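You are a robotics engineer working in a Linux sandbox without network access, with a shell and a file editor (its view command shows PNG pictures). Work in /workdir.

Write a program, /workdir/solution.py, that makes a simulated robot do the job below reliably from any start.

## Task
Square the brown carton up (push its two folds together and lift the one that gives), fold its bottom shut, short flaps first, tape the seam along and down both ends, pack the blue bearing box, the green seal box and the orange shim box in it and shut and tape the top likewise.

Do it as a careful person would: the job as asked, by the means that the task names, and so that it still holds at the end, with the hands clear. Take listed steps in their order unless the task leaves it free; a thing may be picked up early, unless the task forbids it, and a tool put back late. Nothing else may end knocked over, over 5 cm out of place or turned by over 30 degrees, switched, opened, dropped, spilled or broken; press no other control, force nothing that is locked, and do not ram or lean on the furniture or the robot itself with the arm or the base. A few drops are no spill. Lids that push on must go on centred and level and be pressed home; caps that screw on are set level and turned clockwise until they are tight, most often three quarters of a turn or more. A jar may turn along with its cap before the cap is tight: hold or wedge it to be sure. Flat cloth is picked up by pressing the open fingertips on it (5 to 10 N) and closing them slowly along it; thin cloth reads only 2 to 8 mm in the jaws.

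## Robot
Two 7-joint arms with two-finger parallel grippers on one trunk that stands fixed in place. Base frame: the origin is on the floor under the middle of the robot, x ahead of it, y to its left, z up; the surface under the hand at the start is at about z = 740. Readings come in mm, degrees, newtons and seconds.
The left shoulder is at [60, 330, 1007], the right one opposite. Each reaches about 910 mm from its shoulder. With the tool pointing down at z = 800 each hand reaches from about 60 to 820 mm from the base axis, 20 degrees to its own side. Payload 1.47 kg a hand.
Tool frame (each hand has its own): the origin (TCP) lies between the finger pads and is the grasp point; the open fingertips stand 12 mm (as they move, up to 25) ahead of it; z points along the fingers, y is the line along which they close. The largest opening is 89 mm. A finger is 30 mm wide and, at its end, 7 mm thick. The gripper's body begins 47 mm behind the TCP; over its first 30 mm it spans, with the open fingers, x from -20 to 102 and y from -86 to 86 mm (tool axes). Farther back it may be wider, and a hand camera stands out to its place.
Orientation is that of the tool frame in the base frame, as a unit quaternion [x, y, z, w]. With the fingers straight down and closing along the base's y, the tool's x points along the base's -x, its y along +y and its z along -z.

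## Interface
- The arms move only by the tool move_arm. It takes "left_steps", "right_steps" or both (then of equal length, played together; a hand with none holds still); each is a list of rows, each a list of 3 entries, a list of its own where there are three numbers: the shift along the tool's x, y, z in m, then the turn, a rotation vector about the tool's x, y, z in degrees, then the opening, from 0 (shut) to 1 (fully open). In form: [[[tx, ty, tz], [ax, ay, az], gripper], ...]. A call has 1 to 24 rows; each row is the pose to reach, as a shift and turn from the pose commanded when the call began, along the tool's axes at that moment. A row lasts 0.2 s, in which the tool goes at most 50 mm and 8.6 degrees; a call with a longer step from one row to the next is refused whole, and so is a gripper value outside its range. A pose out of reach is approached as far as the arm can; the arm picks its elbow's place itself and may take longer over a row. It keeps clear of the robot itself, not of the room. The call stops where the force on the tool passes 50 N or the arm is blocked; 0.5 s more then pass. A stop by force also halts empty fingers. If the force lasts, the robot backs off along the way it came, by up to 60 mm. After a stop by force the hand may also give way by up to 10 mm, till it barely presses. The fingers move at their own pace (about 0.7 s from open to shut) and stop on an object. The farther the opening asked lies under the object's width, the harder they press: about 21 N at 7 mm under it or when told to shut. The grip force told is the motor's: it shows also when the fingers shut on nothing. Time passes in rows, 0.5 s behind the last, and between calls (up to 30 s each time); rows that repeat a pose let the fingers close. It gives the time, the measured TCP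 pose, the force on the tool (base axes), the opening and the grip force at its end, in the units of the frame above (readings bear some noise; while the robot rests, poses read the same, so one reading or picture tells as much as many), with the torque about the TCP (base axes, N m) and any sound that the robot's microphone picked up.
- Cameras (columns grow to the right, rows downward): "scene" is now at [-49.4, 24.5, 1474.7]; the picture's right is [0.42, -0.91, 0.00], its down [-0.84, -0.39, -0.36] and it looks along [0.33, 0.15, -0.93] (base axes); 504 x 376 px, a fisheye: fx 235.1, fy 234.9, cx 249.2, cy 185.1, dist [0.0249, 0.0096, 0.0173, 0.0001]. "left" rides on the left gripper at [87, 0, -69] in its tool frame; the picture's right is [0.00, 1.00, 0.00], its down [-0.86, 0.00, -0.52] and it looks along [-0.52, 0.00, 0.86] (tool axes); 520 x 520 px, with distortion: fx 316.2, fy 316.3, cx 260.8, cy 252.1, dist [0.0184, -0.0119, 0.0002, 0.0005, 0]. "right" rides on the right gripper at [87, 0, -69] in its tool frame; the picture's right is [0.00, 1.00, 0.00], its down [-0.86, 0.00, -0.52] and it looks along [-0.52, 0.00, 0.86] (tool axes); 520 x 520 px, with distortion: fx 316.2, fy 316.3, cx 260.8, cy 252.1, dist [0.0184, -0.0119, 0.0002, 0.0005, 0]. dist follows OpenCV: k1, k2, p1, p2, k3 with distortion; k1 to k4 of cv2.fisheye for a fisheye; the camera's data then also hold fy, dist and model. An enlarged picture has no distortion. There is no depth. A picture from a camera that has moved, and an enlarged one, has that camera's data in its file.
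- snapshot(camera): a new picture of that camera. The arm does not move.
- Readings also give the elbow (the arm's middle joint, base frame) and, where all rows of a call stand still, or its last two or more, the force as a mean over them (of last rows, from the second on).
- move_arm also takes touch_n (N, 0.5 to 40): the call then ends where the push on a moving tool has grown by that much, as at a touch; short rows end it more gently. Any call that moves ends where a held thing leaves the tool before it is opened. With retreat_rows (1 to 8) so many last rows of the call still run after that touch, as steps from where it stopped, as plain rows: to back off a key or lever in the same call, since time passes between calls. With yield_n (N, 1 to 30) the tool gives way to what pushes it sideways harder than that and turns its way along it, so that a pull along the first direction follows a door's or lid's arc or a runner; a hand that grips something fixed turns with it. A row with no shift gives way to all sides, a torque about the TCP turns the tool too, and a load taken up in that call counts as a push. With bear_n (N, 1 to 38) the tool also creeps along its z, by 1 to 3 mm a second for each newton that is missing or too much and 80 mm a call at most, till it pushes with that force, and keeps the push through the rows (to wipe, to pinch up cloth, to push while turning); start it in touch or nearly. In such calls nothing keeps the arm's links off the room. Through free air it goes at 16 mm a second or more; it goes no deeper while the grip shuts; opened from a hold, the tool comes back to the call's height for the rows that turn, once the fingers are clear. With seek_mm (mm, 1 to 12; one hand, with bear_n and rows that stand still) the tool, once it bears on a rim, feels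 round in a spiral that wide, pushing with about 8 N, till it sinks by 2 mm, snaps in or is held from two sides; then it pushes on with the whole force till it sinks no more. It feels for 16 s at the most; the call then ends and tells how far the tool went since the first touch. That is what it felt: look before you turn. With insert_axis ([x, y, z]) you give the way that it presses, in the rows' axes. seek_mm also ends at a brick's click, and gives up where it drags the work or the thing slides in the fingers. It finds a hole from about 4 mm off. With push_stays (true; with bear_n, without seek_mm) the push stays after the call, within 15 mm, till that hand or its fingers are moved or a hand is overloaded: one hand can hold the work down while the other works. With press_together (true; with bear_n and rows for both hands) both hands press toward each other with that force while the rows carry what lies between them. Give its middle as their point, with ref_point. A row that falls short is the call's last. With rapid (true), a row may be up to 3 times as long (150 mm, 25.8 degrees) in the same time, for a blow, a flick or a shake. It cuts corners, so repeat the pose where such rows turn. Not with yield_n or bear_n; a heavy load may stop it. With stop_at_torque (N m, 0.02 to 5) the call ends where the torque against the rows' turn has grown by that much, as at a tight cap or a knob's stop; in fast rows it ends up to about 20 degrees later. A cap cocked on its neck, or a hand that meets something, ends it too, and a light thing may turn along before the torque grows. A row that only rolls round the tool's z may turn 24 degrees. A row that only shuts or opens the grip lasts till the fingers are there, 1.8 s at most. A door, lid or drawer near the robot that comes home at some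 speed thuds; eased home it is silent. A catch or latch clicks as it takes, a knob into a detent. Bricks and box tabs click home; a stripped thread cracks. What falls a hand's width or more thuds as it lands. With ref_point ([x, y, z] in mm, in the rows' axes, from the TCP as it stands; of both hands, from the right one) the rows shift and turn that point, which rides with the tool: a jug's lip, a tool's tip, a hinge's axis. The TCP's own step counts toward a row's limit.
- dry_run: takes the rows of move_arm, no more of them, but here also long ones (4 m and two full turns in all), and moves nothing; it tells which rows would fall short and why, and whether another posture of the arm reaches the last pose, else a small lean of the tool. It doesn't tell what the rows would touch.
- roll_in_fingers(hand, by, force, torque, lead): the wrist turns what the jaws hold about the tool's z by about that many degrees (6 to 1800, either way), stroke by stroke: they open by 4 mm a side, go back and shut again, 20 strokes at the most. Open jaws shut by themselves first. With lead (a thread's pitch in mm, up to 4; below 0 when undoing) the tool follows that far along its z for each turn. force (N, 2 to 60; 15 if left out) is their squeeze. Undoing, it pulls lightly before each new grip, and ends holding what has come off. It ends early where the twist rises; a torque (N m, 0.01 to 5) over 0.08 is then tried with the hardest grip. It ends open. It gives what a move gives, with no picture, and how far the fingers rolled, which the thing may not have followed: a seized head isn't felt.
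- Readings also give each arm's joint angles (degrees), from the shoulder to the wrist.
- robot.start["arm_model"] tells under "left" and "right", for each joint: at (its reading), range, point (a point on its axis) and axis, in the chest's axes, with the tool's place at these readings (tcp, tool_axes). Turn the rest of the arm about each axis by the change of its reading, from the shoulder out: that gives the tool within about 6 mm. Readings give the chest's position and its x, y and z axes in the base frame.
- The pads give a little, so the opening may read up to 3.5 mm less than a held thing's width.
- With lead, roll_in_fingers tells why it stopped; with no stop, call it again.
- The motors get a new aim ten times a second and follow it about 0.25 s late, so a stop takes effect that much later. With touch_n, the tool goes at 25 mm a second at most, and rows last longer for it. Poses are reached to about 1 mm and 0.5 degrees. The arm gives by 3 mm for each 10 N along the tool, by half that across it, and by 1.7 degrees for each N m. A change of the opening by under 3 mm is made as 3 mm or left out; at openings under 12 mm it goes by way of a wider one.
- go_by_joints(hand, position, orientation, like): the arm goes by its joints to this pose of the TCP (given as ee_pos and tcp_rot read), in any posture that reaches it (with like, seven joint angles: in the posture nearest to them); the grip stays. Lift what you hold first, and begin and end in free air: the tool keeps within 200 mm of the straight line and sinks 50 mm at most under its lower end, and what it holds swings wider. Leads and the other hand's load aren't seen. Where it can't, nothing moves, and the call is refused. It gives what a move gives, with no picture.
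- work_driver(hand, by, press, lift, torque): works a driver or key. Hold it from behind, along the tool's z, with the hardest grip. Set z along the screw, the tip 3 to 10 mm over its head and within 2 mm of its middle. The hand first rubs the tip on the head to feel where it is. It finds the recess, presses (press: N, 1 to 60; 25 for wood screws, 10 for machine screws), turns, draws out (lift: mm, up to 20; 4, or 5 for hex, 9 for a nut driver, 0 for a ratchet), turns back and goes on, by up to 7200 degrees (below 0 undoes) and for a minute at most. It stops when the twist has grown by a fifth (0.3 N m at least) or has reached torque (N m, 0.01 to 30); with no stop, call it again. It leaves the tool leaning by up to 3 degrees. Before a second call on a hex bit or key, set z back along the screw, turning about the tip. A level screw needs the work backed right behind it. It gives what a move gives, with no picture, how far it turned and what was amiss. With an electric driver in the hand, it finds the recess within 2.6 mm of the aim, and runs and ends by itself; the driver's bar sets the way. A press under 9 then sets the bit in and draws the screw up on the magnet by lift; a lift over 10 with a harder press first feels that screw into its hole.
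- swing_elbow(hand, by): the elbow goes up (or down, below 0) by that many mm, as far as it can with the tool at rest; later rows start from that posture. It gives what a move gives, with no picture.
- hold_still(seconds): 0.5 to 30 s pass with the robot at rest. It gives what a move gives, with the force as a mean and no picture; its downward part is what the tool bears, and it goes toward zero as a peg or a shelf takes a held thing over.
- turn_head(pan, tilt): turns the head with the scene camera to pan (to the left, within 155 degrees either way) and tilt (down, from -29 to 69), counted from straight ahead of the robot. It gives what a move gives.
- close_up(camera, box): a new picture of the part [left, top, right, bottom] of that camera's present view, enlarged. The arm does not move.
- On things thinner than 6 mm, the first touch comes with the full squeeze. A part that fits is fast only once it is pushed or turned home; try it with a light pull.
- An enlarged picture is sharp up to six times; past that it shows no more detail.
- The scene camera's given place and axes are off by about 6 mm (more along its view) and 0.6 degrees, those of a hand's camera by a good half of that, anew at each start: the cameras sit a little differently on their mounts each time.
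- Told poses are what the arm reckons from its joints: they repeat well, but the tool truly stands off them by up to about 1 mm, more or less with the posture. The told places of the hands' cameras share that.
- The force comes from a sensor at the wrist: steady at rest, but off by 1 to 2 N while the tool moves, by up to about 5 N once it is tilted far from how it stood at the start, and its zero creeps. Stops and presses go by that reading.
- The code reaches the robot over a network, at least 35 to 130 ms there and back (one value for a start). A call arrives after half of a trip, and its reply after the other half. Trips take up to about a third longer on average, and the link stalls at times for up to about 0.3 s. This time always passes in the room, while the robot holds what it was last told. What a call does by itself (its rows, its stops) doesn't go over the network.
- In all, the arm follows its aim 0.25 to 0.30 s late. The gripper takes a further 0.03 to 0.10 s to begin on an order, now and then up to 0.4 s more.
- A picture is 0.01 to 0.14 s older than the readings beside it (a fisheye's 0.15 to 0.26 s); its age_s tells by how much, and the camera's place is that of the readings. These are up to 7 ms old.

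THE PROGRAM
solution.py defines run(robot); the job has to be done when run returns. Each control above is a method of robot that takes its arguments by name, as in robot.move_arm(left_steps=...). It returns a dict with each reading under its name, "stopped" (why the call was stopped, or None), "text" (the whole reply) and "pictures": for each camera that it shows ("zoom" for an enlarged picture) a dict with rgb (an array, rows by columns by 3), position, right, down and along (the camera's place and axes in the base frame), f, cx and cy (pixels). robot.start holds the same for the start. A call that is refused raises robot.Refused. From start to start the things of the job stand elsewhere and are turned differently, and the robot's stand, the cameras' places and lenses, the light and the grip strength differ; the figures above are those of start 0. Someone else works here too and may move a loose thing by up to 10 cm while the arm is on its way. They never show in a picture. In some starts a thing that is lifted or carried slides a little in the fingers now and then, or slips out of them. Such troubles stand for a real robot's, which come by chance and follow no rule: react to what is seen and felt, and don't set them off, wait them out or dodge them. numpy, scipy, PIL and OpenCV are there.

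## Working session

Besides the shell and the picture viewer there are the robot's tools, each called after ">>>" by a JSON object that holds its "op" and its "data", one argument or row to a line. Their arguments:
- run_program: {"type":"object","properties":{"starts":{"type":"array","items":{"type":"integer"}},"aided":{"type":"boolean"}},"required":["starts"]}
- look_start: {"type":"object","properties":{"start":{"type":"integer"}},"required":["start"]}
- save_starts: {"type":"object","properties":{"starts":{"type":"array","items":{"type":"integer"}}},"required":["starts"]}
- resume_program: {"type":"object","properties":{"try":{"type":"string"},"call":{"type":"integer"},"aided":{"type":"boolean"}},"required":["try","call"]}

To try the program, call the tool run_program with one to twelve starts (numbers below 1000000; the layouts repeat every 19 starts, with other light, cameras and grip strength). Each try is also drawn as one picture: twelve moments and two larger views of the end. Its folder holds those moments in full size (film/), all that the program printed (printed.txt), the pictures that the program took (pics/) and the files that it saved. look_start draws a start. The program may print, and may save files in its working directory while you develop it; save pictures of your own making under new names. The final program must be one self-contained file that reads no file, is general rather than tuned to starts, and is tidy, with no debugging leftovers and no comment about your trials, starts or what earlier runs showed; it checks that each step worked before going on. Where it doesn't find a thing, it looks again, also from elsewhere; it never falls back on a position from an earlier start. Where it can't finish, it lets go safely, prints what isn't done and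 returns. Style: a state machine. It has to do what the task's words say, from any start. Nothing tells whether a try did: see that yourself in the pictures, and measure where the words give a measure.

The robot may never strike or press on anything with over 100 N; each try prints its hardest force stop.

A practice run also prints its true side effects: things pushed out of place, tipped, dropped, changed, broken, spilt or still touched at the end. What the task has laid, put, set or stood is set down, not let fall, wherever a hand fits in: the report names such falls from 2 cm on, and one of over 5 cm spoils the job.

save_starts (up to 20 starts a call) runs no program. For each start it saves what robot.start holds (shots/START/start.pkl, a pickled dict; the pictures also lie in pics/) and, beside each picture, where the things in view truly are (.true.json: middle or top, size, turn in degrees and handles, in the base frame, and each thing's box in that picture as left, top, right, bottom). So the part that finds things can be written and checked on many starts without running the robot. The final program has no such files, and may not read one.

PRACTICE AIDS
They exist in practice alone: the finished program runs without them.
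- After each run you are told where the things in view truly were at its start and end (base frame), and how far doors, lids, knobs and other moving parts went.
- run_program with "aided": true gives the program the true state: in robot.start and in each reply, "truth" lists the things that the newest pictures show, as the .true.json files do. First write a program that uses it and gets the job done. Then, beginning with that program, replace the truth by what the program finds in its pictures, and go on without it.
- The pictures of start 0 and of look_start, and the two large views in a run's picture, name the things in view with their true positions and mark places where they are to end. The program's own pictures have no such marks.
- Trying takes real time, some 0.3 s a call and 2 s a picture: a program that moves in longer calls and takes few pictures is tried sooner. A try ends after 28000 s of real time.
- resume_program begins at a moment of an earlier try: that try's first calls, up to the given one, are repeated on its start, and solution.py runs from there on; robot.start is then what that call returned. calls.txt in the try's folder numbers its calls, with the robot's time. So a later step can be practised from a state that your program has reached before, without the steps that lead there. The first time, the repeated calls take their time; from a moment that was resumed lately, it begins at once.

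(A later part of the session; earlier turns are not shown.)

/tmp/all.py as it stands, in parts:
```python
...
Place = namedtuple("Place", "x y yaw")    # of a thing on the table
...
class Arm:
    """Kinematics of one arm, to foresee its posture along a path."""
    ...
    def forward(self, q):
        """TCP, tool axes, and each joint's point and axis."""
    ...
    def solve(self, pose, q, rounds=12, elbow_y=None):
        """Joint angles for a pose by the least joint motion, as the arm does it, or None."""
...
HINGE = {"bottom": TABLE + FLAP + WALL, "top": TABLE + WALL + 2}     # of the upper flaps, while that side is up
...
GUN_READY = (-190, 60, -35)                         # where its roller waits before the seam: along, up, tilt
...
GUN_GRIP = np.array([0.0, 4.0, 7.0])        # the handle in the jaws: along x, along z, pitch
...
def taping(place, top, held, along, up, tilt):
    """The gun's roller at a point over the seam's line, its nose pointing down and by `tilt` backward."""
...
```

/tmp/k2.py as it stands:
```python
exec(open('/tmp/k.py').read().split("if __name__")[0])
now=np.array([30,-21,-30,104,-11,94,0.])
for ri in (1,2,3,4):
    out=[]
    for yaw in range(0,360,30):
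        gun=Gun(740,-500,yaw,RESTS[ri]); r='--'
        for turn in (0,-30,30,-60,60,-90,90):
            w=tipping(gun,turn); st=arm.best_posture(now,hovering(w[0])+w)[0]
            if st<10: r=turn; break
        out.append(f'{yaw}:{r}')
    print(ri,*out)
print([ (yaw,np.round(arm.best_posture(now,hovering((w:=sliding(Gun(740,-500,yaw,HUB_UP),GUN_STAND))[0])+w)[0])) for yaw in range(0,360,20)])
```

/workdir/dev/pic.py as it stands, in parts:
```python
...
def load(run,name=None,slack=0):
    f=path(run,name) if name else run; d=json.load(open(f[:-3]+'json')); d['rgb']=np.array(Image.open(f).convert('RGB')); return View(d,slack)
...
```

```bash
cd /workdir; sed -n 1,400p src/e_job.py
```

```text
class Roller:
    """Guides the gun's roller over the seam's line.  Points are (along, up, tilt) from the middle of the top."""

    def __init__(self, body, place, top, held):
        self.body, self.place, self.top, self.held = body, place, top, held
        self.weight = body.force("right")
        self.point = GUN_READY
        self.shift = np.zeros(3)        # by how much the carton was felt to lie elsewhere

    def move(self, *points, **options):
        self.point = points[-1]
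        poses = [taping(self.place, self.top, self.held, *(point + self.shift)) for point in points]
        return self.body.move(right=poses, **options)

    def roll(self, *point, facing, least, step=5):
        """Rolls on to a point of a face that leans by `facing` from the top, and bears there with `least` N."""
        normal = UP * cos(facing) - heading(self.place.yaw) * sin(facing)
        give = 0.35 + 0.8 * sin(point[2] - facing) ** 2      # mm to the N
        for _ in range(8):
            self.move(point, step=step, turn=4, dwell=2)
            felt = (self.body.force("right") - self.weight) @ normal
            self.shift += np.array([sin(facing), cos(facing), 0]) * np.clip((felt - least - 2.5) * give, -2.5, 4)
            if felt > least:
                return
        raise Trouble("the roller does not reach the carton")

    def roll_off(self, start, up, tilt):
        """Rolls on till the roller drops over the end of the top, and takes that as the end's place."""
        for along in range(start, start + 45, 4):
            self.move((along, up, tilt), step=4, dwell=2)
            if (self.body.force("right") - self.weight)[2] < 2.5:
                self.shift[0] += along - (LENGTH / 2 + 10)
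                return
        raise Trouble("the end of the carton is not felt")

    def come_off(self):
        along, up, tilt = self.point
        self.shift[:] = 0
        self.move((math.copysign(160, along), up, min(tilt, 36)) if up < 5 else (along, 36, tilt), step=8)

    def go_back(self):
        along, _, tilt = self.point
        self.move((along, 36, tilt), *(point for point in ((100, 36, 20), (-60, 36, 5)) if point[0] < along), GUN_READY)
        self.body.swivel("right", READY_POSTURE)


# ---------------------------------------------------------------- the job

# The carton's shapes in the order of the job, each with the state that goes on from it and the side being shut.
Stage = namedtuple("Stage", "state side solids")
STAGES = [Stage("align", "bottom", FLAT), Stage("stand", "bottom", LYING),
          Stage("fold_short", "bottom", standing(HINGE["bottom"], 0, 0)),
          Stage("fold_long", "bottom", standing(HINGE["bottom"], 90, 0)),
          Stage("turn_to_gun", "bottom", standing(HINGE["bottom"], 90, 50)),
          Stage("check_tape", "bottom", standing(HINGE["bottom"], 90, 90)),
          Stage("set_on_bottom", "top", ON_ITS_SIDE),
          Stage("pack", "top", standing(HINGE["top"], 0, 0)),
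          Stage("fold_long", "top", standing(HINGE["top"], 90, 0)),
          Stage("turn_to_gun", "top", standing(HINGE["top"], 90, 50)),
          Stage("check_tape", "top", standing(HINGE["top"], 90, 90))]
ROLLS_OVER = ("stand", "check_tape", "set_on_bottom")      # from these it may also tip into the next shape by itself
# After trouble a state is begun again, unless another one is named here.
FALL_BACK = {"clear": "find_boxes", "square": "stand", "hold_flaps": "turn_to_gun", "lift_gun": "park_gun",
             "tape": "park_gun", "lay_gun_down": "park_gun", "turn_upright": "check_tape"}


class Job:
    """Each state looks, acts, checks, and returns the name of the next state."""

    def __init__(self, robot):
        self.body = Body(robot)
        self.eyes = Eyes(self.body)
        self.side = "bottom"        # the side of the carton that is being shut
        self.home = None            # where the carton is worked on
        self.flat = self.carton = self.gun = self.gun_home = None
        self.gun_lost = False       # whether it has to be searched for
        self.leaflet = None         # the footprint of what stands at the table's back
        self.boxes = {}             # those on the table
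        self.packed = {}            # those seen in the carton
        self.missed = []            # the poses in which the fingers did not get hold of a box
        self.views = []             # the newest pictures of the carton from its two ends
        self.roller = None          # while the gun is at the carton
        self.tape_whole = False     # whether the tape was last laid in one piece
        self.way_back = []          # poses on which the hand that holds something can lay it down

    @property
    def top(self):
        return HINGE[self.side] + 2

    # ---- looking

    def search(self, name, find, x, y):
        """Looks for a thing from the head, first around a point, then from above with each hand."""
        self.lift_hands(1000 if self.carton else 900)
        self.body.prepare_both([PARK])
        for spot in ((x, y), (540, 230), (520, -90), (570, -450)):
            found = find(self.eyes.scene(*spot))
            if found:
                return found
        for hand, y in (("left", 280), ("left", 40), ("right", -200), ("right", -450)):
            self.body.prepare(**{hand: [overhead(580, y, 1080)]})
            found = find(self.eyes.hand(hand))
            self.body.prepare_both([PARK])
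            if found:
                return found
        raise NotSeen(f"the {name} is nowhere to be seen")

    def box_on_table(self, view, colour):
        carton = [Box(*self.carton, (LENGTH, WIDTH))] if self.carton else []
        return find_box(view, colour, lambda point: apart(point, self.gun) > 150
                        and all(gap(Box(*point, 0, (0, 0)), footprint) > 10 for footprint in carton))

    def search_box(self, colour):
        self.boxes[colour] = self.search(f"{colour} box", lambda view: self.box_on_table(view, colour), 540, 230)

    def see_packed(self):
        """Looks into the carton from above.  A box that isn't where it was set is first looked for on the table."""
        self.lift_hands(985)
        self.body.prepare(right=[PARK[1]], left=[overhead(self.carton.x, self.carton.y, 1000)])
        view, floor = self.eyes.hand("left", slack=2), Box(*self.carton, (LENGTH, WIDTH))
        for colour in [colour for colour in BOX_SIZES if colour not in self.boxes]:
            box = find_box(view, colour, lambda point: gap(Box(*point, 0, (0, 0)), floor) < -15, least=0.25)
            if not (box and colour in self.packed and apart(box, self.packed[colour]) < 30):
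                self.packed.pop(colour, None)
                try:
                    self.search_box(colour)
                    continue
                except NotSeen:
                    if box is None:
                        raise
            self.packed[colour] = box

    def match_carton(self, stages, place):
        """(stage, place) that fits the hands' pictures best, the first stage in doubt; or (None, None)."""
        self.views = [self.eyes.hand(hand, slack=4) for hand in HANDS]
        sights = [(view, view.mask("brown")) for view in self.views]
        around = [Place(place.x + x, place.y + y, place.yaw + turn)
                  for x in range(-100, 101, 50) for y in range(-100, 101, 50) for turn in (-25, 0, 25)]
        for starts, span, least in (([place], (24, 24, 0, 9), 0.55), (around, (30, 30, 0, 14), 0.45)):
            fits = [(stage, *best_fit(sights, stage.solids, starts, span)) for stage in stages]
            stage, found, quality = max(fits, key=lambda fit: fit[2] + 0.05 * (fit[0] is stages[0]))
            if quality > least:
                return stage, found
        return None, None

    def see_flat(self):
        for _ in range(3):
            expected = self.flat
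            self.body.prepare_both([at_ends(expected._replace(yaw=-90), 200, 950)])
            self.flat = self.match_carton(STAGES[:1], expected)[1] or self.search("carton", find_flat, *expected[:2])
            if apart(self.flat, expected) < 30:
                return self.flat
        raise Trouble("the flat carton does not stay where it is seen")

    def see_carton(self, state):
        """Where the erected carton is.  If it isn't in the shape for a state, the job goes on from the one it has."""
        i = [stage[:2] for stage in STAGES].index((state, self.side))
        stages = STAGES[i:i + 2] + STAGES[i - 1:i]
        for _ in range(3):
            expected = self.carton
            self.body.prepare_both([at_ends(expected, 213, self.top + 98)])
            stage, found = self.match_carton(stages, expected)
            self.carton = found or self.search(
                "carton", lambda view: find_erected(view, [stage.solids for stage in stages], expected), *expected[:2])
            if stage is STAGES[0]:
                self.flat, self.carton = found, None
                raise Redirect("align")
            if found and apart(found, expected) < 30:
                if stage is stages[0] or (stage is not stages[-1] and state not in ROLLS_OVER):
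                    return found
                self.side = stage.side
                raise Redirect(stage.state)
        raise Trouble("the carton does not stay where it is seen")

    def see_gun(self, way):
        """The right hand comes to hover over the gun, ready for way(gun), a list of poses from the grip on."""
        for attempt in range(5):
            if self.gun_lost:
                self.gun, self.gun_lost = self.search("tape gun", find_gun, *self.gun[:2]), False
            if attempt < 2 and self.gun_home and self.gun_cramped():
                self.drag_gun()
                continue
            expected, path = self.gun, way(self.gun)
            self.body.prepare(right=hovering(path[0]) + path)
            found = find_gun(self.eyes.hand("right"), expected.rest)
            self.gun_lost = found is None or apart(found, expected) > 200
            self.gun = expected if self.gun_lost else found
            if found and found.rest == expected.rest and near(found, expected, 25, 25):
                return found
        raise Trouble("the tape gun does not stay where it is seen")

    # ---- shared moves

    def lift_hands(self, z=1000):
        low = {hand: [above(pose, z, hand)] for hand, pose in self.body.pose.items() if pose.p[2] < z - 5}
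        if low:
            self.body.move(**low)

    def grasp(self, hand, pose, opening, width, name, askew=0):
        """The open fingers go down round a thing, gently, and close on it.  Askew, it seems so many mm wider."""
        body = self.body
        body.move(**{hand: [raised(pose, 45)._replace(grip=opening)]}, step=30, dwell=1)
        if body.move(**{hand: [pose._replace(grip=opening)]}, step=5, touch=5):
            raise Trouble(f"a finger touched down beside the {name}")
        body.set_grip(hand, pose.grip)
        if not width - 5 < body.width(hand) < width + 3 + askew:
            body.set_grip(hand, min(1, (max(width, body.width(hand)) + 12) / FULL_OPENING))
            raise Trouble(f"the fingers did not close on the {name}")
        body.holds[hand], self.way_back = body.width(hand), []

    def release(self, hand, grip):
        self.body.holds[hand] = False
        self.body.set_grip(hand, grip)

    # ---- the carton

    def clamp_and_carry(self, goal, heights, turn=False, lift=6, lean=32):
        """Both hands clamp the end walls and take the carton to a place; a turn rolls it over by a quarter."""
        start, body = self.carton, self.body

        def hold(f, squeeze, up=0):
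            z = heights[0] * cos(90 * f) + heights[1] * sin(90 * f) if turn else heights[0]
            return clamping(between(start, goal, f), TABLE + z + up, 90 * f - 45 if turn else 0, squeeze, lean)

        come, way = [hold(0, -50, 60), hold(0, -25)], [hold(f, 4, lift) for f in np.linspace(0, 1, 13 if turn else 7)]
        z = max(body.pose["left"].p[2], 950)
        body.prepare_both([at_ends(start, 213, z)] + come + way + [hold(1, -55, 60), at_ends(goal, 213, z)])
        body.approach_both(come)
        body.both([hold(0, -7)], step=10)
        body.both([hold(0, 4)], step=2.5, dwell=2)
        clamped = (body.force("right") - body.force("left")) @ heading(start.yaw) > 2
        if clamped:
            body.both(way, step=12)
            body.both([hold(1, 4)], step=3, dwell=1)
            self.carton = goal
        body.both([hold(clamped, -10)], step=3)
        body.both([hold(clamped, -35), hold(clamped, -55, 60)], step=25)
        self.lift_hands(950)
        if not clamped:
            raise Trouble("the hands did not get hold of the carton")

    def carry(self, goal):
        """The hands lean clear of the flaps; less so where the right one would not reach the carton's end."""
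        end = at(self.carton, 0) + heading(self.carton.yaw) * (LENGTH / 2 + 150)
        lean = np.interp(apart(end, SHOULDERS["right"]), [620, 680], [32, 14])
        height = HINGE[self.side] - TABLE - (48 if self.side == "bottom" else 35)
        self.clamp_and_carry(goal, [height], lift=4, lean=lean)

    def bring_to(self, goal, mm, degrees):
        """True if the standing carton is at a place already; else it is carried there."""
        if near(self.carton, goal, mm, degrees):
            return True
        self.carry(goal)
        return False

    def bring_to_gun(self):
        """On a slant before the robot the right arm can draw the gun over the carton."""
        return self.bring_to(Place(self.home.x, -28, -60), 10, 3)

    def fold(self, poses, angles, springs_to, seconds):
        """Pushes a pair of flaps in and holds them till their creases set.  Returns the angle that was reached."""
        place, z, body = self.carton, HINGE[self.side], self.body
        close, u = poses(place, z, 0, 20), heading(place.yaw)
        come = [[pose._replace(p=pose.p - d * 130) for pose, d in zip(close, (u, -u))], close]
        push = {angle: poses(place, z, angle) for angle in angles}
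        body.prepare_both([at_ends(place, 213, z + 100)] + come + list(push.values()))
        body.approach_both(come)
        body.both(list(push.values()), step=8, touch=14)
        reached = min(angles, key=lambda angle: body.off("left", push[angle][0]))
        body.call("hold_still", seconds=seconds if reached > springs_to else 0.5)
        felt = min(np.linalg.norm(body.force(hand)) for hand in HANDS)
        leave = [poses(place, z, angle, 3) for angle in angles[::-1] if springs_to <= angle <= reached] or [close]
        body.both(leave, step=10)
        body.both([both_raised(leave[-1], 70)], step=25)
        if felt < 1:
            raise Trouble("a flap was not felt")
        return reached

    # ---- the small boxes

    def flat_home(self):
        return self.home._replace(y=self.home.y - FRONT_TO_MIDDLE)

    def work_area(self):
        """Footprints that the carton and the low parts of the hands will cover."""
        way = drag_path(self.flat, self.flat_home()) if self.flat else []
        return [Box(self.home.x, -60, 0, (290, 440))] + [Box(*on, (FLAT_LENGTH + 30, FLAT_WIDTH + 30)) for on in way]

    def boxes_in_the_way(self):
        return [colour for colour, box in self.boxes.items() if any(gap(box, area) < 0 for area in self.work_area())]

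    def free_slot(self, colour, grip):
        """The nearest place for a box that is well clear of the work and of the other boxes."""
        box, others = self.boxes[colour], [other for name, other in self.boxes.items() if name != colour]
        areas = self.work_area()
        slots = [Box(x, y, -grip.turn, box.size) for x in range(460, 651, 10) for y in range(220, 381, 10)]
        for slot in sorted(slots, key=lambda slot: 0.5 * apart(slot, box) + apart(slot, (560, 240))):
            if all(gap(slot, other) > 28 for other in others) and all(gap(slot, area) > 12 for area in areas):
                return slot
        raise Trouble(f"there is no free place for the {colour} box")

    def box_way(self, colour, grips, onward):
        """The first grip that has room and that the arm can follow through, with its poses, or None."""
        box = self.boxes[colour]
        others = [other for name, other in self.boxes.items() if name != colour]
        others += [Box(*self.flat, (FLAT_LENGTH, FLAT_WIDTH))] if self.flat and box.size[2] < 28 else []
        for grip in sorted(grips, key=lambda grip: abs(grip.lean) - min(8, finger_room(box, grip, others))):
            pose = on_box(box, grip, TABLE, FULL_OPENING)
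            room = min(finger_room(box, grip, others), hand_room(box, grip, self.carton) if self.carton else math.inf)
            if room > 1 and all(distance(pose, missed) > 30 for missed in self.missed[-3:]):
                path = [above(pose, 985), above(pose, 890), raised(pose, 45), pose] + onward(box, grip)
                path.append(above(path[-1], 985))
                if self.body.plan("left", path)[0] < 10:
                    return grip, path
        return None

    def take_box(self, colour, grips, onward):
        """Grips a box; returns the grip, or None if none of these will do."""
        for _ in range(4):
            expected, way = self.boxes[colour], self.box_way(colour, grips(self.boxes[colour]), onward)
            if way is None:
                return None
            grip, path = way
            self.body.prepare(left=path)
            self.body.move(left=path[1:2], dwell=1)
            box = self.box_on_table(self.eyes.hand("left"), colour)
            if box is None:
                self.search_box(colour)
                continue
            period = 90 if box.size[0] == box.size[1] else 180
            box = self.boxes[colour] = box._replace(yaw=expected.yaw + wrap(box.yaw - expected.yaw, period))
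            if box.size == expected.size and near(box, expected, 15, 12):
                pose = on_box(box, grip, TABLE)
                self.missed.append(pose)
                self.grasp("left", pose, on_box(box, grip, TABLE, 11).grip, across(box, grip), f"{colour} box")
                self.missed, self.way_back = [], [over_flaps(pose), pose]
                return grip
            self.body.move(left=path[:1])
        raise Trouble(f"the {colour} box does not stay where it is seen")

    def set_down(self, way, spare, early=12):
        """Lowers the held box along a way till it stands, which it may do so many mm early, and lets go."""
        self.body.move(left=way[:-1] + [raised(way[-1], -6)], step=5, touch=4)
        if self.body.pose["left"].p[2] > way[-1].p[2] + early:
            raise Trouble("the box met something on its way down")
        self.release("left", min(1, (self.body.width("left") + spare) / FULL_OPENING))

    def move_box(self, colour):
        """Sets a box on a free place; False if it can't be gripped as things lie."""
        def grips(_):
            return [Grip(turn, 0, lean) for turn in (0, 180, 90, 270) for lean in (0, 20, -20)]

        def onward(box, grip):
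            end = on_box(self.free_slot(colour, grip), grip, TABLE)
            return [raised(on_box(box, grip, TABLE), 46), raised(end, 46), raised(end, 10), end]

        grip = self.take_box(colour, grips, onward)
        if grip is None:
            return False
        path, slot = onward(self.boxes[colour], grip), self.free_slot(colour, grip)
        self.body.move(left=path[:-1], step=25)
        self.boxes[colour], self.way_back = slot, [path[1], path[-1]]
        self.set_down(path[-1:], 14)
        self.body.move(left=[above(self.body.pose["left"], 890)], dwell=1)
        self.boxes[colour] = self.box_on_table(self.eyes.hand("left"), colour) or slot
        self.body.move(left=[above(self.body.pose["left"], 985)])
        return True

    def pack_box(self, colour, goal, free):
        """Sets a box at a place in the carton, or on what lies there; False if it can't be gripped for that."""
        def grips(box):
            step = 90 if box.size[0] == box.size[1] else 180
            return [Grip(turn, PACKING[colour][3], 0) for turn in range(0, 360, step)]

        def onward(box, grip):
            end = on_box(Box(goal.x, goal.y, goal.yaw - grip.turn, box.size), grip, TABLE + 2 * CARD)
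            entry = end._replace(p=end.p + (at(self.carton, 0) - at(goal, 0)) / 4)     # well clear of the flaps
            return [over_flaps(on_box(box, grip, TABLE)), over_flaps(entry), raised(entry, 145), raised(end, 115), end]

        grip = self.take_box(colour, grips, onward)
        if grip is None:
            return False
        path = onward(self.boxes.pop(colour), grip)
        self.body.move(left=path[:2], step=30, dwell=1)
        self.way_back = [path[1]] + self.way_back
        self.set_down(path[2:], 8, early=12 if free else 45)
        self.packed[colour] = goal
        self.body.move(left=[above(self.body.pose["left"], 985)], step=20)
        return True

    # ---- the tape gun

    def gun_cramped(self):
        """Whether the gun has fallen so that its handle is too far off, or too near the carton or the leaflet."""
        hand = Box(*on_handle(self.gun, 1).p[:2], self.gun.yaw, (200, 170))
        handle_up = self.gun.rest.pitch < 0
        things = [self.leaflet] + ([Box(*self.carton, (LENGTH, WIDTH))] if self.carton and not handle_up else [])
        return not near(self.gun, self.gun_home, 30, 15) and apart(self.gun, FREE_SPOT) > 120 and (
```

```bash
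cd /workdir; sed -n 400,760p src/e_job.py
```

```text
        return not near(self.gun, self.gun_home, 30, 15) and apart(self.gun, FREE_SPOT) > 120 and (
            apart(hand, SHOULDERS["right"]) > 750 or any(gap(hand, thing) < 0 for thing in things))

    def drag_gun(self):
        """Presses the fingertips on the gun's roll and draws it toward free ground."""
        gun, body, self.gun_lost = self.gun, self.body, True
        body.prepare(right=[on_roll(gun, 200, 120), on_roll(gun, 70), on_roll(gun, 0), on_roll(gun, 0, 130)])
        touched = body.move(right=[on_roll(gun, 90), on_roll(gun, -12)], step=5, touch=5)
        up = body.pose["right"].p[2] - on_roll(gun, 0).p[2]
        if touched and up < 60:
            body.move(right=[on_roll(gun, up - 13), on_roll(gun, up - 13, 130)], step=8)
        body.move(right=[above(body.pose["right"], 1030, "right")])

    def slide_gun(self, goal):
        """True if the gun lies at a place already; else it is slid there, or first righted if it has fallen."""
        def way(gun):
            ways = gun_ways(gun, goal)
            return next((way for way in ways
                         if self.body.plan("right", hovering(way[0]) + way + leaving(way[-1]))[0] < 10), ways[0])

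        start = self.see_gun(way)
        if start.rest == HUB_UP and near(start, goal, 15, 8):
            return True
        path, width = way(start), HANDLE_HEIGHT if start.rest.roll % 180 else HANDLE_WIDTH
        self.body.prepare(right=hovering(path[0]) + path)
        self.grasp("right", path[0], 0.65, width, "tape gun", askew=10)
        self.gun_home = self.gun_home or start
        self.gun, self.gun_lost = goal, True
        self.body.move(right=path[1:], step=20, turn=6, dwell=1)
        self.release("right", 0.8)
        self.body.move(right=leaving(self.body.pose["right"]))
        self.gun_lost = start.rest != HUB_UP
        return False

    def put_gun_down(self):
        body = self.body
        if self.roller:
            self.roller.come_off()
            body.move(left=[raised(body.pose["left"], 40), beside_seam(self.carton, self.top)])
            self.roller.go_back()
            self.roller = None
        if self.way_back:
            nearest = min(range(len(self.way_back)), key=lambda i: body.off("right", self.way_back[i]))
            body.move(right=self.way_back[nearest:], dwell=1)
        self.release("right", 0.5)
        body.move(right=leaving(body.pose["right"]))

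    # ---- states

    def survey(self):
        self.eyes.aim_head(0, 50)
        self.gun = self.search("tape gun", find_gun, 570, -450)
        rough = self.search("carton", find_flat, 520, -90)
        depth = free_depth(self.eyes.scene(650, -50))
        for colour in BOX_SIZES:
            self.search_box(colour)
        self.body.prepare(left=[overhead(660, 130, 1075)], right=[overhead(660, -300, 1075)])
        self.flat = self.match_carton(STAGES[:1], rough)[1] or rough
        error = at(rough, 0) - at(self.flat, 0)
        if np.linalg.norm(error) < 35:
            self.eyes.scene_error += error
            depth -= error[0]
            for colour, box in self.boxes.items():
                self.boxes[colour] = box._replace(x=box.x - error[0], y=box.y - error[1])
        self.home, self.leaflet = Place(min(488, depth - 165), -30, -90), Box(depth + 100, -65, 0, (200, 530))
        return "park_gun"

    def park_gun(self):
        """Slides the gun out of the carton's way, to where it is best lifted from."""
        if not self.slide_gun(GUN_STAND):
            return "park_gun"
        self.gun_home = self.gun_home or self.gun
        if self.carton is None:
            return "clear"
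        return "check_tape" if self.tape_whole else "turn_to_gun"

    def find_boxes(self):
        for colour in BOX_SIZES:
            self.search_box(colour)
        return "clear"

    def clear(self):
        """Moves the boxes that are in the way."""
        blocking = sorted(self.boxes_in_the_way(), key=lambda colour: -self.boxes[colour].y)
        if not blocking:
            return "align"
        if not any(map(self.move_box, blocking + [colour for colour in self.boxes if colour not in blocking])):
            raise Trouble("a box that is in the way can't be gripped")
        return "clear"

    def align(self):
        """Drags the flat carton, pressed under the fingertips, to lie square before the robot."""
        flat, goal, body = self.see_flat(), self.flat_home(), self.body
        turn = wrap(goal.yaw - flat.yaw)
        if self.boxes_in_the_way():
            return "clear"
        if near(flat, goal, 15, 5):
            return "square"
        way = drag_path(flat, goal)[:1 + int(6 * min(1, 48 / max(1, abs(turn))))]
        skew = -90 - (way[0].yaw + way[-1].yaw) / 2
        lines = [place._replace(yaw=place.yaw + skew) for place in way]
        body.prepare_both([pressing(lines[0], 930), *(pressing(line, TABLE) for line in lines),
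                           pressing(lines[-1], 930)])
        body.both([pressing(lines[0], TABLE + 60)])
        body.approach_both([pressing(lines[0], TABLE + 14)])
        for z in (4, 2.5, 1, -0.5, -2):
            body.both([pressing(lines[0], TABLE + z)], step=4, dwell=2)
            if min(body.force(hand)[2] for hand in HANDS) > 6:
                break
        body.both([pressing(line, TABLE + z) for line in lines[1:]], step=12, turn=4, dwell=1)
        self.flat = way[-1]
        body.both([pressing(lines[-1], TABLE + 20)], step=8)
        self.lift_hands(930)
        return "align"

    def square(self):
        """Pushes the folds together, lifts the one that gives, and bends the creases well past square."""
        flat, body, u = self.flat, self.body, heading(self.flat.yaw)
        place = self.carton = Place(*(at(flat, 0) - u * FRONT_TO_MIDDLE)[:2], flat.yaw)
        outside = squaring(place, 2, -9)
        rising = [squaring(place, *step) for step in ((5, 11), (8, 11), (12, 11), (16, 11), (20, 9))]
        lifting = [squaring(place, *step) for step in ((25, 6), (30, 4), (35, 3), (40, 2))]
        bending = [squaring(place, angle, 2, np.interp(angle, [40, 90, 135], [0, 25, 53]))
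                   for angle in np.linspace(45, 134, 12)]
        easing = [squaring(place, angle, 2, np.interp(angle, [95, 128], [4, 44]))
                  for angle in (128, 120, 112, 104, 98, 95)]
        body.prepare_both([at_ends(flat, 200, 950), outside] + lifting + bending + easing)
        body.both([both_raised(outside, 60)])
        body.approach_both([both_raised(outside, 3)])
        body.both([outside], step=3)
        body.both([squaring(place, 2, 11)], step=3, dwell=2)
        if (body.force("right") - body.force("left")) @ u < 8:
            body.both([outside], step=5)
            raise Trouble("the carton's folds were not felt")
        body.both(rising, step=5)
        body.both(lifting, step=7)
        body.both(bending, step=12, turn=4, dwell=12)
        body.both(easing, step=12, turn=4, dwell=2)
        left, right = easing[-1]
        body.move(left=[left._replace(p=left.p - u * 9)], step=2)
        body.move(left=[left._replace(p=left.p - u * 30 + UP * 20)], step=4,
                  right=[right._replace(p=right.p + u * out + UP * up) for out, up in ((8, 10), (30, 20))])
        self.lift_hands(950)
        return "stand"

    def stand(self):
        """Turns the squared carton bottom up."""
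        self.see_carton("stand")
        self.flat = None
        self.clamp_and_carry(self.home, (WIDTH / 2, FLAT_WIDTH / 2), turn=True, lift=10)
        return "fold_short"

    def fold_short(self):
        """Folds the short flaps far down inside, so that they spring back no further than level."""
        state = "fold_short" if self.side == "bottom" else "pack"
        self.see_carton(state)
        if not self.bring_to(self.home, 40, 15):
            return state
        if self.fold(on_short_flaps, np.linspace(0, 152, 13), springs_to=60, seconds=18) < 120:
            raise Trouble("a short flap met something")
        return "fold_long"

    def fold_long(self):
        """Folds the long flaps; if they catch on the short ones' edges, those are folded again."""
        self.see_carton("fold_long")
        if not self.bring_to(self.home, 14, 4):
            return "fold_long"
        if self.fold(on_long_flaps, np.linspace(0, 94, 11), springs_to=25, seconds=3) > 70:
            return "turn_to_gun"
        self.see_carton("fold_long")
        self.fold(on_short_flaps, np.linspace(0, 152, 13), springs_to=60, seconds=30)
        return "fold_long"

    def turn_to_gun(self):
        self.see_carton("turn_to_gun")
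        return "hold_flaps" if self.bring_to_gun() else "turn_to_gun"

    def hold_flaps(self):
        """The left hand presses both long flaps shut."""
        place, top, body, self.tape_whole = self.carton, self.top, self.body, False
        press = [on_seam(place, top, *step) for step in ((50, 0.75), (30, 0.75), (15, 0.65), (3, 0.55), (-6, 0.55))]
        aside = beside_seam(place, top)
        body.prepare(left=[on_seam(place, top, 90, 0.75), press[-1], aside, beside_seam(place, top, 70, 58, -7), aside])
        if body.move(left=press, step=4, dwell=2, touch=20) or body.force("left")[2] < 2:
            raise Trouble("the flaps were not felt to shut under the left hand")
        return "lift_gun"

    def lift_gun(self):
        body, lift = self.body, gun_lift()
        found = self.see_gun(lambda gun: [on_gun(gun)] + lift)
        if found.rest != HUB_UP or not near(found, GUN_STAND, 40, 20):
            raise Trouble("the tape gun has left its stand")
        if body.force("left")[2] < 2:
            raise Trouble("the left hand no longer holds the flaps")
        self.grasp("right", on_gun(found), 0.5, HANDLE_WIDTH, "tape gun")
        first = handle_in_jaws(self.eyes.hand("right"), body.measured("right"))
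        body.move(right=lift[:1], step=20, turn=6)
        self.gun, self.gun_lost, self.way_back = GUN_STAND, True, lift[::-1]
        body.call("swing_elbow", hand="right", by=200)
        body.move(right=lift[1:] + [taping(self.carton, self.top, GUN_GRIP, *GUN_READY)])
        body.swivel("right", READY_POSTURE)
        now = handle_in_jaws(self.eyes.hand("right"), body.measured("right"))
        slip = np.zeros(3) if first is None or now is None else now - first
        self.roller = Roller(body, self.carton, self.top, GUN_GRIP + slip)
        return "tape"

    def tape(self):
        """Draws the gun up one end, along the seam and down the other end, and cuts the tape by tipping it."""
        place, top, body, roller = self.carton, self.top, self.body, self.roller
        body.heard = ""
        roller.move((-150, 40, -30), (-150, -LEG, -40), (-135, -LEG, -40))
        roller.roll(-119, -LEG, -40, facing=-90, least=5.5, step=4)
        roller.roll(-119, -25, -40, facing=-90, least=5)
        roller.move((-119, -4, -40), step=5)
        if "rip" not in body.heard:
            raise Trouble("the tape does not take hold")
        body.heard = ""
        roller.move((-121, 5, -30), step=3)
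        roller.roll(-118, 10, -18, facing=-30, least=1.5, step=3)
        roller.roll(-109, 11, -8, facing=0, least=5)
        roller.shift[0] = 0
        for point in ((-64, 11, 4), (-27, 11, 9)):
            roller.roll(*point, facing=0, least=5)
        body.move(left=[on_seam(place, top, 9, 0.55)], step=4)
        body.move(left=[on_seam(place, top, 60, 0.55, along=85), beside_seam(place, top)])
        roller.roll(-25, 10, 9, facing=0, least=5)
        for point in ((8, 10, 14), (40, 10, 20), (68, 10, 32), (86, 10, 43)):
            roller.roll(*point, facing=0, least=5, step=8)
        roller.roll(96, 10, 55, facing=0, least=5, step=4)
        body.move(left=[beside_seam(place, top, 70, 98, 50), beside_seam(place, top, 70, 58, 15)])
        body.move(left=[beside_seam(place, top, 70, 58, -7)], step=4, dwell=2)
        roller.roll(100, 10, 57, facing=0, least=5, step=4)
        roller.roll_off(108, 9, 58)
        roller.move((129, 3, 58), (127, -8, 58), step=4)
        for up in (-9, -30):
            roller.roll(115, up, 58, facing=90, least=5.2, step=4)
        whole, body.heard = "snap" not in body.heard, ""
        roller.roll(115, -LEG, 58, facing=90, least=5.2, step=4)
        roller.move((121, -LEG, 50), (122, -LEG, 36), turn=2, dwell=3)
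        self.tape_whole = whole and "snap" in body.heard
        return "lay_gun_down"

    def lay_gun_down(self):
        self.put_gun_down()
        self.gun_lost = False
        return "check_tape"

    def check_tape(self):
        place = self.see_carton("check_tape")
        if self.tape_whole and all(taped(view, place, self.top, end) for view, end in zip(self.views, (-1, 1))):
            return "turn_upright" if self.side == "bottom" else "return_gun"
        print(f"check_tape: the {self.side} needs another strip")
        return "hold_flaps" if self.bring_to_gun() else "check_tape"

    def turn_upright(self):
        """Squares the carton to the robot again and rolls it onto its side."""
        if self.bring_to(self.home, 25, 8):
            self.clamp_and_carry(self.home, (FLAT_WIDTH / 2, WIDTH / 2), turn=True, lift=10)
            self.side = "top"
            return "set_on_bottom"
        self.see_carton("check_tape")
        return "turn_upright"

    def set_on_bottom(self):
        self.see_carton("set_on_bottom")
        self.clamp_and_carry(self.home, (WIDTH / 2, WALL / 2 + 6), turn=True, lift=10)
        return "pack"

    def pack(self):
        """Sets the next box into the carton."""
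        self.see_carton("pack")
        if not self.bring_to(self.home, 40, 15):
            return "pack"
        self.see_packed()
        colour = next((colour for colour in PACKING if colour not in self.packed), None)
        if colour is None:
            return "fold_short"
        goals, free = packing_places(colour, self.boxes[colour].size, self.carton, self.packed.values())
        if any(self.pack_box(colour, goal, free) for goal in goals):
            return "pack"
        if not self.move_box(colour):
            self.carry(self.home._replace(y=self.home.y - 100))
            if not self.move_box(colour):
                raise Trouble(f"the {colour} box can't be gripped")
        return "pack"

    def return_gun(self):
        self.lift_hands()
        self.body.prepare(left=[PARK[0]])
        return "hands_clear" if self.slide_gun(self.gun_home) else "return_gun"

    def hands_clear(self):
        self.lift_hands()
        self.body.prepare_both([PARK])
        return "done"

    # ---- after trouble

    def let_go(self):
        """Lays down what a hand holds and takes both hands up out of the way."""
        body = self.body
        if body.holds["left"]:
            body.move(left=[above(body.pose["left"], self.way_back[0].p[2])], step=20)
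            body.move(left=self.way_back[:-1] + [raised(self.way_back[-1], 45)], step=30)
            self.set_down(self.way_back[-1:], 14)
        if body.holds["right"]:
            self.put_gun_down()
        self.roller = None
        for hand, pose in list(body.pose.items()):
            if pose.p[2] < 1000:
                with suppress(Trouble):     # as far as it will go
                    body.move(**{hand: [backed(pose, 40)]}, step=10)
        self.lift_hands()


def work(job, state):
    """Runs the states from one on; returns the one that could not be got through, or None."""
    effort = Counter()
    while state != "done":
        effort[state, job.side] += 1
        if effort[state, job.side] > (4 if state == "tape" else 14):
            return state
        try:
            state = getattr(job, state)()
        except Redirect as redirect:
            state = redirect.args[0]
        except Trouble as trouble:
            print(f"{state}: {trouble}")
            effort[state, job.side] += state != "tape"
            if not let_go(job) and any(job.body.holds.values()):
                return state
            state = FALL_BACK.get(state, state)
    return None


def let_go(job):
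    for _ in range(3):
        try:
            job.let_go()
            return True
        except Trouble as trouble:
            print(f"letting go: {trouble}")
    return False


def finish(job, state):
    stuck = work(job, state)
    if stuck is None:
        print("Done: the carton is packed and taped.")
        return
    let_go(job)
    packed = ", ".join(job.packed) or "nothing"
    print(f"Not done: the job stopped at '{stuck}' on the carton's {job.side}; packed: {packed}.")
    if any(job.body.holds.values()):
        print("Not done: a hand still holds what it could not lay down.")
    elif job.gun_home and stuck != "return_gun" and work(job, "return_gun"):
        print("Not done: the tape gun is not back in its place.")


def run(robot):
    finish(Job(robot), "survey")
```

```bash
cd /workdir; cat dev/wrap.py | head -120; cat dev/build.py; ls runs | tail -8; ls runs/063* | head -30
```

```text
# ================= development wrapper
import pickle as _pk, traceback as _tb
_LOG=open('log.txt','w',buffering=1); _T={}; _N=[0]
def log(*a): print(_N[0],*a,file=_LOG)
def _r(v): return '('+','.join('%d'%round(x) for x in v)+')'
_call=Body.call
def _call2(s,name,**k):
    try: r=_call(s,name,**k)
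    finally: _N[0]+=1
    for t in r.get('truth',[]):
        o=_T.get(t['name']); _T[t['name']]=t
        if o and not any(s.holds.values()) and t['name'].split()[-1] in('box','gun','leaflet') and np.linalg.norm(np.subtract(o['centre'],t['centre']))>8: log('  moved',t['name'],_r(o['centre']),_r(t['centre']),t['yaw'],t['tilt'])
    if name in('move_arm','go_by_joints','swing_elbow'):
        hs=[h for h in HANDS if h+'_steps' in k or k.get('hand')==h]
        w=s.arms['left'].elbow_out(s.joints('left'))
        log('   ',name[:2],*[h[0]+_r(s.measured(h).p)+' F'+_r(s.force(h))+' w%.0f'%s.width(h)+' q'+_r(s.joints(h)) for h in hs],'WALL%d'%w if w>406 else '',(r['stopped'] or '')[:70],r.get('heard') or '',*[l.strip()[:110] for l in r['text'].split('\n') if 'out of reach' in l or 'would meet' in l])
    return r
Body.call=_call2
def _truth():
    c=_T.get('brown carton'); b=_T.get('brown carton back wall'); o=''
    if c and b: o='C'+_r((np.array(c['centre'])+b['centre'])/2)+' %d/%d'%(c['yaw'],c['tilt'])
    return o+' '+' '.join(n.split()[2][0]+n.split()[3][0].upper()+'%d'%t['now'] for n,t in sorted(_T.items()) if 'now' in t and abs(t['now'])>1.5 and n.split()[2:4] not in(['back','wall'],['right','wall']))
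_bf=best_fit; _last=[]
def best_fit(*a):
    _last.append(_bf(*a)); return _last[-1]
_ofe=Job.match_carton
def _ofe2(s,stages,place):
    _last.clear(); r=_ofe(s,stages,place); log('  see',_r(place),'->',r[0] and r[0].state,r[1] and _r(r[1]),*['%.2f'%l[1] for l in _last],_truth()); return r
Job.match_carton=_ofe2
_tp=taped
def taped(*a):
    r=_tp(*a); log('  taped',r); return r
def _wrapfind(f,name):
    def g(view,*a,**k):
        r=f(view,*a,**k); t=next((t for n,t in _T.items() if n.startswith(name or a[0])),None)
        log('  find',name or a[0],r and _r(r[:3]),r and tuple(r[3])[:3] or '',t and _r([*t['centre'],t['yaw'],t['tilt']])); return r
    return g
find_box=_wrapfind(find_box,None); find_gun=_wrapfind(find_gun,'red tape')
_hij=handle_in_jaws
def handle_in_jaws(*a):
    r=_hij(*a); log('  jaws',None if r is None else r.round(1)); return r
_KEEP=lambda j:{k:v for k,v in vars(j).items() if k not in('body','eyes','views','roller')}
def _plain(v): return tuple(map(_plain,v)) if isinstance(v,tuple) else {a:_plain(b) for a,b in v.items()} if isinstance(v,dict) else v
_NOW=[None,None]
class _Spy:
    def __init__(s,job): s.job=job
    def __getattr__(s,name):
        f=getattr(s.job,name)
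        if not callable(f) or name=='let_go': return f
        def g():
            j=s.job; _NOW[:]=name,j.side; log('STATE',name,j.side,j.body.reply.get('clock'))
            st={k:_plain(v) for k,v in _KEEP(j).items() if k not in('way_back','missed')}
            _pk.dump((name,st,j.eyes.mounts,j.eyes.scene_error),open('state%d.pkl'%_N[0],'wb'))
            if name==STOP[0] and j.side==STOP[1]: return 'done'
            try: return f()
            except Trouble as e: log('TROUBLE',e); raise
        return g
STOP=(None,None); RESUME=None
#SETTINGS
def run(robot):
    state='survey'
    if RESUME: robot.start['arm_model']=MODEL['arm_model']
    job=Job(robot)
    if RESUME:
        state,st,job.eyes.mounts,job.eyes.scene_error=_pk.loads(RESUME)
        for k,v in st.items(): setattr(job,k,({a:Box(*b) for a,b in v.items()} if isinstance(v,dict) else {}) if k in('boxes','packed') else Gun(*v[:3],Rest(*v[3]) if v[3:] else HUB_UP) if k in('gun','gun_home') and v else Place(*v) if isinstance(v,tuple) and len(v)==3 else Box(*v) if k=='leaflet' and v else v)
        job.eyes.aim_head(0,50)
    finish(_Spy(job),state); log('END',job.body.reply.get('clock'),job.eyes.mounts.keys())
"""build.py [final] [resume=run:call] [stop=state:side]"""
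import sys,glob,py_compile
s=''.join(open(f).read() for f in sorted(glob.glob('/workdir/src/[a-e]_*.py')))
A=dict((a.split('=')+[''])[:2] for a in sys.argv[1:])
if 'final' not in A:
    x=''
    if 'resume' in A:
        r,c=A['resume'].split(':'); d=glob.glob(f'/workdir/runs/{r}*')[0]
        x+=open('/workdir/dev/model.py').read()+'\nRESUME=%r; _N[0]=%s\n'%(open(f'{d}/state{c}.pkl','rb').read(),A.get('n',c))
    if 'stop' in A: x+='STOP=%r\n'%(tuple(A['stop'].split(':')),)
    if 'extra' in A: x+=open(A['extra']).read()
    s+=open('/workdir/dev/wrap.py').read().replace('#SETTINGS',x)
open('/workdir/solution.py','w').write(s); py_compile.compile('/workdir/solution.py',doraise=True)
063_start193
063_start194
063_start195
063_start196
063_start197
063_start198
063_start199
064_start199
runs/063_start190:
calls.txt
film
film.png
pics
printed.txt
solution.py

runs/063_start191:
calls.txt
film
film.png
pics
printed.txt
solution.py

runs/063_start192:
calls.txt
film
film.png
pics
printed.txt
solution.py

runs/063_start193:
calls.txt
film
film.png
pics
printed.txt
```

```bash
cd /workdir; python3 /tmp/k.py; cat dev/x_slip.py; cat dev/verify.py
```

```text
bottom -5 7 [-17, 18, -5] -73 -90 [52, 41, 41, 108, 55, -87, -104] q4max 155
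bottom -5 10 [-18, 18, -5] -70 -94 [48, 46, 49, 103, 54, -91, -110] q4max 154
bottom -20 7 [-3, 19, -20] -78 -85 [60, 37, 29, 109, 59, -82, -99] q4max 155
bottom -20 10 [-4, 19, -21] -76 -88 [55, 41, 38, 104, 59, -86, -106] q4max 154
bottom -35 7 [9, 21, -34] -83 -80 [70, 34, 17, 109, 63, -77, -96] q4max 155
bottom -35 10 [9, 22, -35] -81 -83 [64, 38, 27, 104, 64, -81, -102] q4max 154
bottom -50 7 [23, 27, -51] -89 -72 [85, 33, 0, 110, 68, -70, -92] q4max 155
bottom -50 10 [20, 26, -50] -86 -78 [74, 35, 14, 105, 68, -75, -99] q4max 154
top -5 7 [-15, 27, -5] -80 -86 [67, 45, 20, 109, 57, -83, -89] q4max 156
top -5 10 [-16, 26, -6] -76 -85 [67, 46, 22, 105, 61, -83, -93] q4max 156
top -20 7 [-3, 28, -19] -85 -80 [77, 43, 8, 110, 61, -77, -85] q4max 156
top -20 10 [-4, 28, -20] -82 -80 [76, 44, 11, 106, 65, -78, -89] q4max 156
top -35 7 [10, 32, -34] -90 -72 [91, 43, -9, 111, 67, -69, -79] q4max 156
top -35 10 [9, 31, -35] -88 -71 [91, 43, -7, 107, 71, -69, -85] q4max 156
import random as _random
_RNG=[]; _DROPS=Counter(); HAZ={'right':0,'left':1/45}
_c3=Body.call
def _c4(s,name,**k):
    if not _RNG: _RNG.append(_random.Random(int(s.robot.start['right_ee_pos'][0]*70+s.robot.start['left_ee_pos'][1]*13)))
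    for h in HANDS:
        rows=k.get(h+'_steps'); key=(h,_NOW[1]) if h=='right' else h
        if name=='move_arm' and rows and s.holds[h] and _NOW[0] in('pack',) and _DROPS[key]<(1 if h=='right' else 2) and not ('left_steps' in k and 'right_steps' in k):
            for i,row in enumerate(rows):
                z=(s.pose[h].p+s.pose[h].R@row[0]*1000)[2]
                if z>(870 if h=='right' else 805) and _RNG[0].random()<HAZ[h]:
                    _DROPS[key]+=1; log('INJECT',h,_NOW[0])
                    _c3(s,name,**{h+'_steps':rows[:i+1]}); o=[[0,0,0],[0,0,0]]
                    r=dict(_c3(s,name,**{h+'_steps':[o+[1 if h=='right' else min(1,row[2]+0.2)]]*8+[o+[row[2]]]*6}))
                    r['stopped']='the held thing left the tool'; return r
    return _c3(s,name,**k)
Body.call=_c4
"""verify.py RUN: rectified tape views (bottom, top) and the packed carton, for runs without a log"""
import sys,re
exec(open('/workdir/dev/pic.py').read())
def rect(v,P,shape):
    px=v.project(P).reshape(*shape,2).transpose(1,0,2)
    im=cv2.remap(v.rgb,px.astype(np.float32),None,cv2.INTER_LINEAR).astype(float); return np.clip(im*110/max(1,np.median(im)),0,255).astype(np.uint8).copy()
cols=[]
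ds=sorted(glob.glob(f'/workdir/runs/{sys.argv[1]}_*'))
if sys.argv[2:]: ds=[d for d in ds if d.split('start')[-1] in sys.argv[2:]]
for d in ds:
    num=lambda h:sorted(int(p.split('/')[-1].split('_')[0]) for p in glob.glob(d+f'/pics/*_{h}.png'))
    rs=set(num('right')); pairs=[n for n in num('left') if n+1 in rs and n>0]
    pos=lambda n,h:np.array(json.load(open(d+'/pics/%03d_%s.json'%(n,h)))['position'])
    slant=[n for n in pairs if pos(n+1,'right')[0]-pos(n,'left')[0]>150]
    col=[]
    for side in ('bottom','top'):
        top=HINGE[side]+2; zmid=max(pos(n,'left')[2] for n in slant)-35
        ns=[n for n in slant if (pos(n,'left')[2]>zmid)==(side=='bottom')]
        m=ns[-1]; vs=[load(d+'/pics/%03d_left.png'%m,None,4),load(d+'/pics/%03d_right.png'%(m+1),None,4)]
        pl,q=best_fit([(v,v.mask('brown')) for v in vs],standing(HINGE[side],90,90),[Place(488,-28,-60),Place(470,-28,-60)],(24,24,0,9))
        row=[]
        for v,e in zip(vs,(-1,1)):
            ys=np.arange(-45,45,1.); zs=top-np.arange(0,90,1.); xs=e*np.arange(0,114,1.)
            a=rect(v,posed(block(xs,ys,[top]).reshape(len(xs),len(ys),3).transpose(1,0,2).reshape(-1,3),(pl.x,pl.y,0,pl.yaw)),(len(ys),len(xs)))
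            b=rect(v,posed(block([e*114],ys,zs),(pl.x,pl.y,0,pl.yaw)),(len(ys),len(zs)))
            for t in (0,25,50): cv2.line(b,(0,t),(8,t),(0,255,0),1)
            row.append(np.vstack([a,b]))
        col.append(np.hstack([row[0],np.zeros((204,2,3),np.uint8),row[1]])); col.append(np.zeros((3,182,3),np.uint8))
    over=[n for n in num('left') if n+1 not in rs and abs(pos(n,'left')[1]+30)<50 and 990<pos(n,'left')[2]<1120 and n>ns[0]-120 and n<ns[0]]
    im=cv2.resize(load(d+'/pics/%03d_left.png'%over[-1]).rgb[90:400,70:450],(182,148),interpolation=cv2.INTER_AREA)
    cv2.putText(im,d.split('start')[-1],(2,14),0,.5,(0,255,255),1)
    cols.append(np.pad(np.vstack(col+[im]),((0,6),(0,8),(0,0))))
show(cols,6 if len(cols)>10 else 5,k=1.2)Traceback (most recent call last):
  File "/tmp/k.py", line 17, in <module>
    for pitch in (7,10): print(side,q3,pitch,*sim(side,q3,pitch,Place(488,-28,-60)))
                                              ~~~^^^^^^^^^^^^^^^^^^^^^^^^^^^^^^^^^^
  File "/tmp/k.py", line 12, in sim
    q=arm.solve(pose,q); Q.append(q)
  File "/tmp/all.py", line 175, in solve
    p, R, points, spins = self.forward(q)
                          ~~~~~~~~~~~~^^^
  File "/tmp/all.py", line 164, in forward
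    turns = Rotation.from_rotvec(self.axes * np.radians(q - self.zero)[:, None]).as_matrix()
                                                        ~~^~~~~~~~~~~
TypeError: unsupported operand type(s) for -: 'NoneType' and 'float'
```

```bash
cd /workdir; for d in runs/061_* runs/064_*; do [ -f $d/log.txt ] && { echo $d; grep -B4 "STATE tape" $d/log.txt | grep -E " (go|mo) r|STATE" | cut -c1-130; }; done | head -90
cat >> /tmp/k2.py <<'E'
exec(open('/workdir/dev/pic.py').read())
st=pickle.load(open(sorted(glob.glob('/workdir/shots/*/start.pkl'))[0],'rb'))
arm=Arm(st,'right')
for side in ('bottom','top'):
    P=taping(Place(488,-28,-60),HINGE[side]+2,GUN_GRIP,*GUN_READY)
    q=arm.solve(P,np.array([-4.0, 25, -20, 117, -62, -70, 74]),60); e=arm.forward(q)[2][3,1]
    for d in range(-60,61,15):
        x=arm.solve(P,q,60,e+d); print(side,d,None if x is None else x.round())
E
python3 /tmp/k2.py
```

```text
runs/061_start61
bottom -5 7 [-17, 18, -5] -73 -90 [52, 41, 41, 108, 55, -87, -104] q4max 155
bottom -5 10 [-18, 18, -5] -70 -94 [48, 46, 49, 103, 54, -91, -110] q4max 154
bottom -20 7 [-3, 19, -20] -78 -85 [60, 37, 29, 109, 59, -82, -99] q4max 155
bottom -20 10 [-4, 19, -21] -76 -88 [55, 41, 38, 104, 59, -86, -106] q4max 154
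bottom -35 7 [9, 21, -34] -83 -80 [70, 34, 17, 109, 63, -77, -96] q4max 155
bottom -35 10 [9, 22, -35] -81 -83 [64, 38, 27, 104, 64, -81, -102] q4max 154
bottom -50 7 [23, 27, -51] -89 -72 [85, 33, 0, 110, 68, -70, -92] q4max 155
bottom -50 10 [20, 26, -50] -86 -78 [74, 35, 14, 105, 68, -75, -99] q4max 154
top -5 7 [-15, 27, -5] -80 -86 [67, 45, 20, 109, 57, -83, -89] q4max 156
top -5 10 [-16, 26, -6] -76 -85 [67, 46, 22, 105, 61, -83, -93] q4max 156
top -20 7 [-3, 28, -19] -85 -80 [77, 43, 8, 110, 61, -77, -85] q4max 156
top -20 10 [-4, 28, -20] -82 -80 [76, 44, 11, 106, 65, -78, -89] q4max 156
top -35 7 [10, 32, -34] -90 -72 [91, 43, -9, 111, 67, -69, -79] q4max 156
top -35 10 [9, 31, -35] -88 -71 [91, 43, -7, 107, 71, -69, -85] q4max 156Traceback (most recent call last):
  File "/tmp/k2.py", line 1, in <module>
    exec(open('/tmp/k.py').read().split("if __name__")[0])
    ~~~~^^^^^^^^^^^^^^^^^^^^^^^^^^^^^^^^^^^^^^^^^^^^^^^^^^
  File "<string>", line 17, in <module>
  File "<string>", line 12, in sim
  File "/tmp/all.py", line 175, in solve
    p, R, points, spins = self.forward(q)
                          ~~~~~~~~~~~~^^^
  File "/tmp/all.py", line 164, in forward
    turns = Rotation.from_rotvec(self.axes * np.radians(q - self.zero)[:, None]).as_matrix()
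                                                        ~~^~~~~~~~~~~
TypeError: unsupported operand type(s) for -: 'NoneType' and 'float'
```

```bash
cd /workdir; for d in runs/06[0124]_*; do [ -f $d/log.txt ] && { echo $d; grep -B4 "STATE tape" $d/log.txt | cut -c1-130; }; done | head -70
cat > /tmp/k3.py <<'E'
exec(open('/workdir/dev/pic.py').read())
st=pickle.load(open(sorted(glob.glob('/workdir/shots/*/start.pkl'))[0],'rb'))
arm=Arm(st,'right')
for side in ('bottom','top'):
    P=taping(Place(488,-28,-60),HINGE[side]+2,GUN_GRIP,*GUN_READY)
    q=arm.solve(P,np.array([-4.0, 25, -20, 117, -62, -70, 74]),60); e=arm.forward(q)[2][3,1]
    for d in range(-60,61,15):
        x=arm.solve(P,q,60,e+d); print(side,d,None if x is None else x.round())
E
python3 /tmp/k3.py
```

```text
runs/060_start61
runs/061_start61
runs/062_start0
runs/062_start1
runs/062_start10
runs/062_start12
runs/062_start2
runs/062_start3
runs/062_start4
runs/062_start5
runs/062_start6
runs/062_start8
bottom -60 [-45.  20.  27. 119. -70. -56.  71.]
bottom -45 [-36.  19.  16. 119. -69. -59.  72.]
bottom -30 [-25.  19.   4. 118. -68. -62.  74.]
bottom -15 [-14.  19.  -9. 118. -66. -65.  76.]
bottom 0 [ -3.  20. -21. 117. -65. -68.  78.]
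bottom 15 [  6.  22. -31. 117. -63. -71.  80.]
bottom 30 [ 13.  24. -40. 116. -62. -74.  82.]
bottom 45 [ 20.  27. -48. 116. -60. -77.  84.]
bottom 60 [ 25.  30. -55. 115. -58. -80.  87.]
top -60 [-33.  28.  15. 123. -63. -63.  58.]
top -45 [-26.  27.   6. 122. -62. -66.  60.]
top -30 [-18.  27.  -2. 122. -61. -68.  63.]
top -15 [-11.  28. -11. 121. -60. -71.  65.]
top 0 [ -4.  29. -19. 121. -58. -74.  67.]
top 15 [  3.  30. -27. 120. -57. -77.  69.]
top 30 [  9.  32. -34. 120. -55. -80.  72.]
top 45 [ 14.  35. -41. 119. -53. -82.  74.]
top 60 [ 19.  38. -47. 119. -51. -85.  77.]
```

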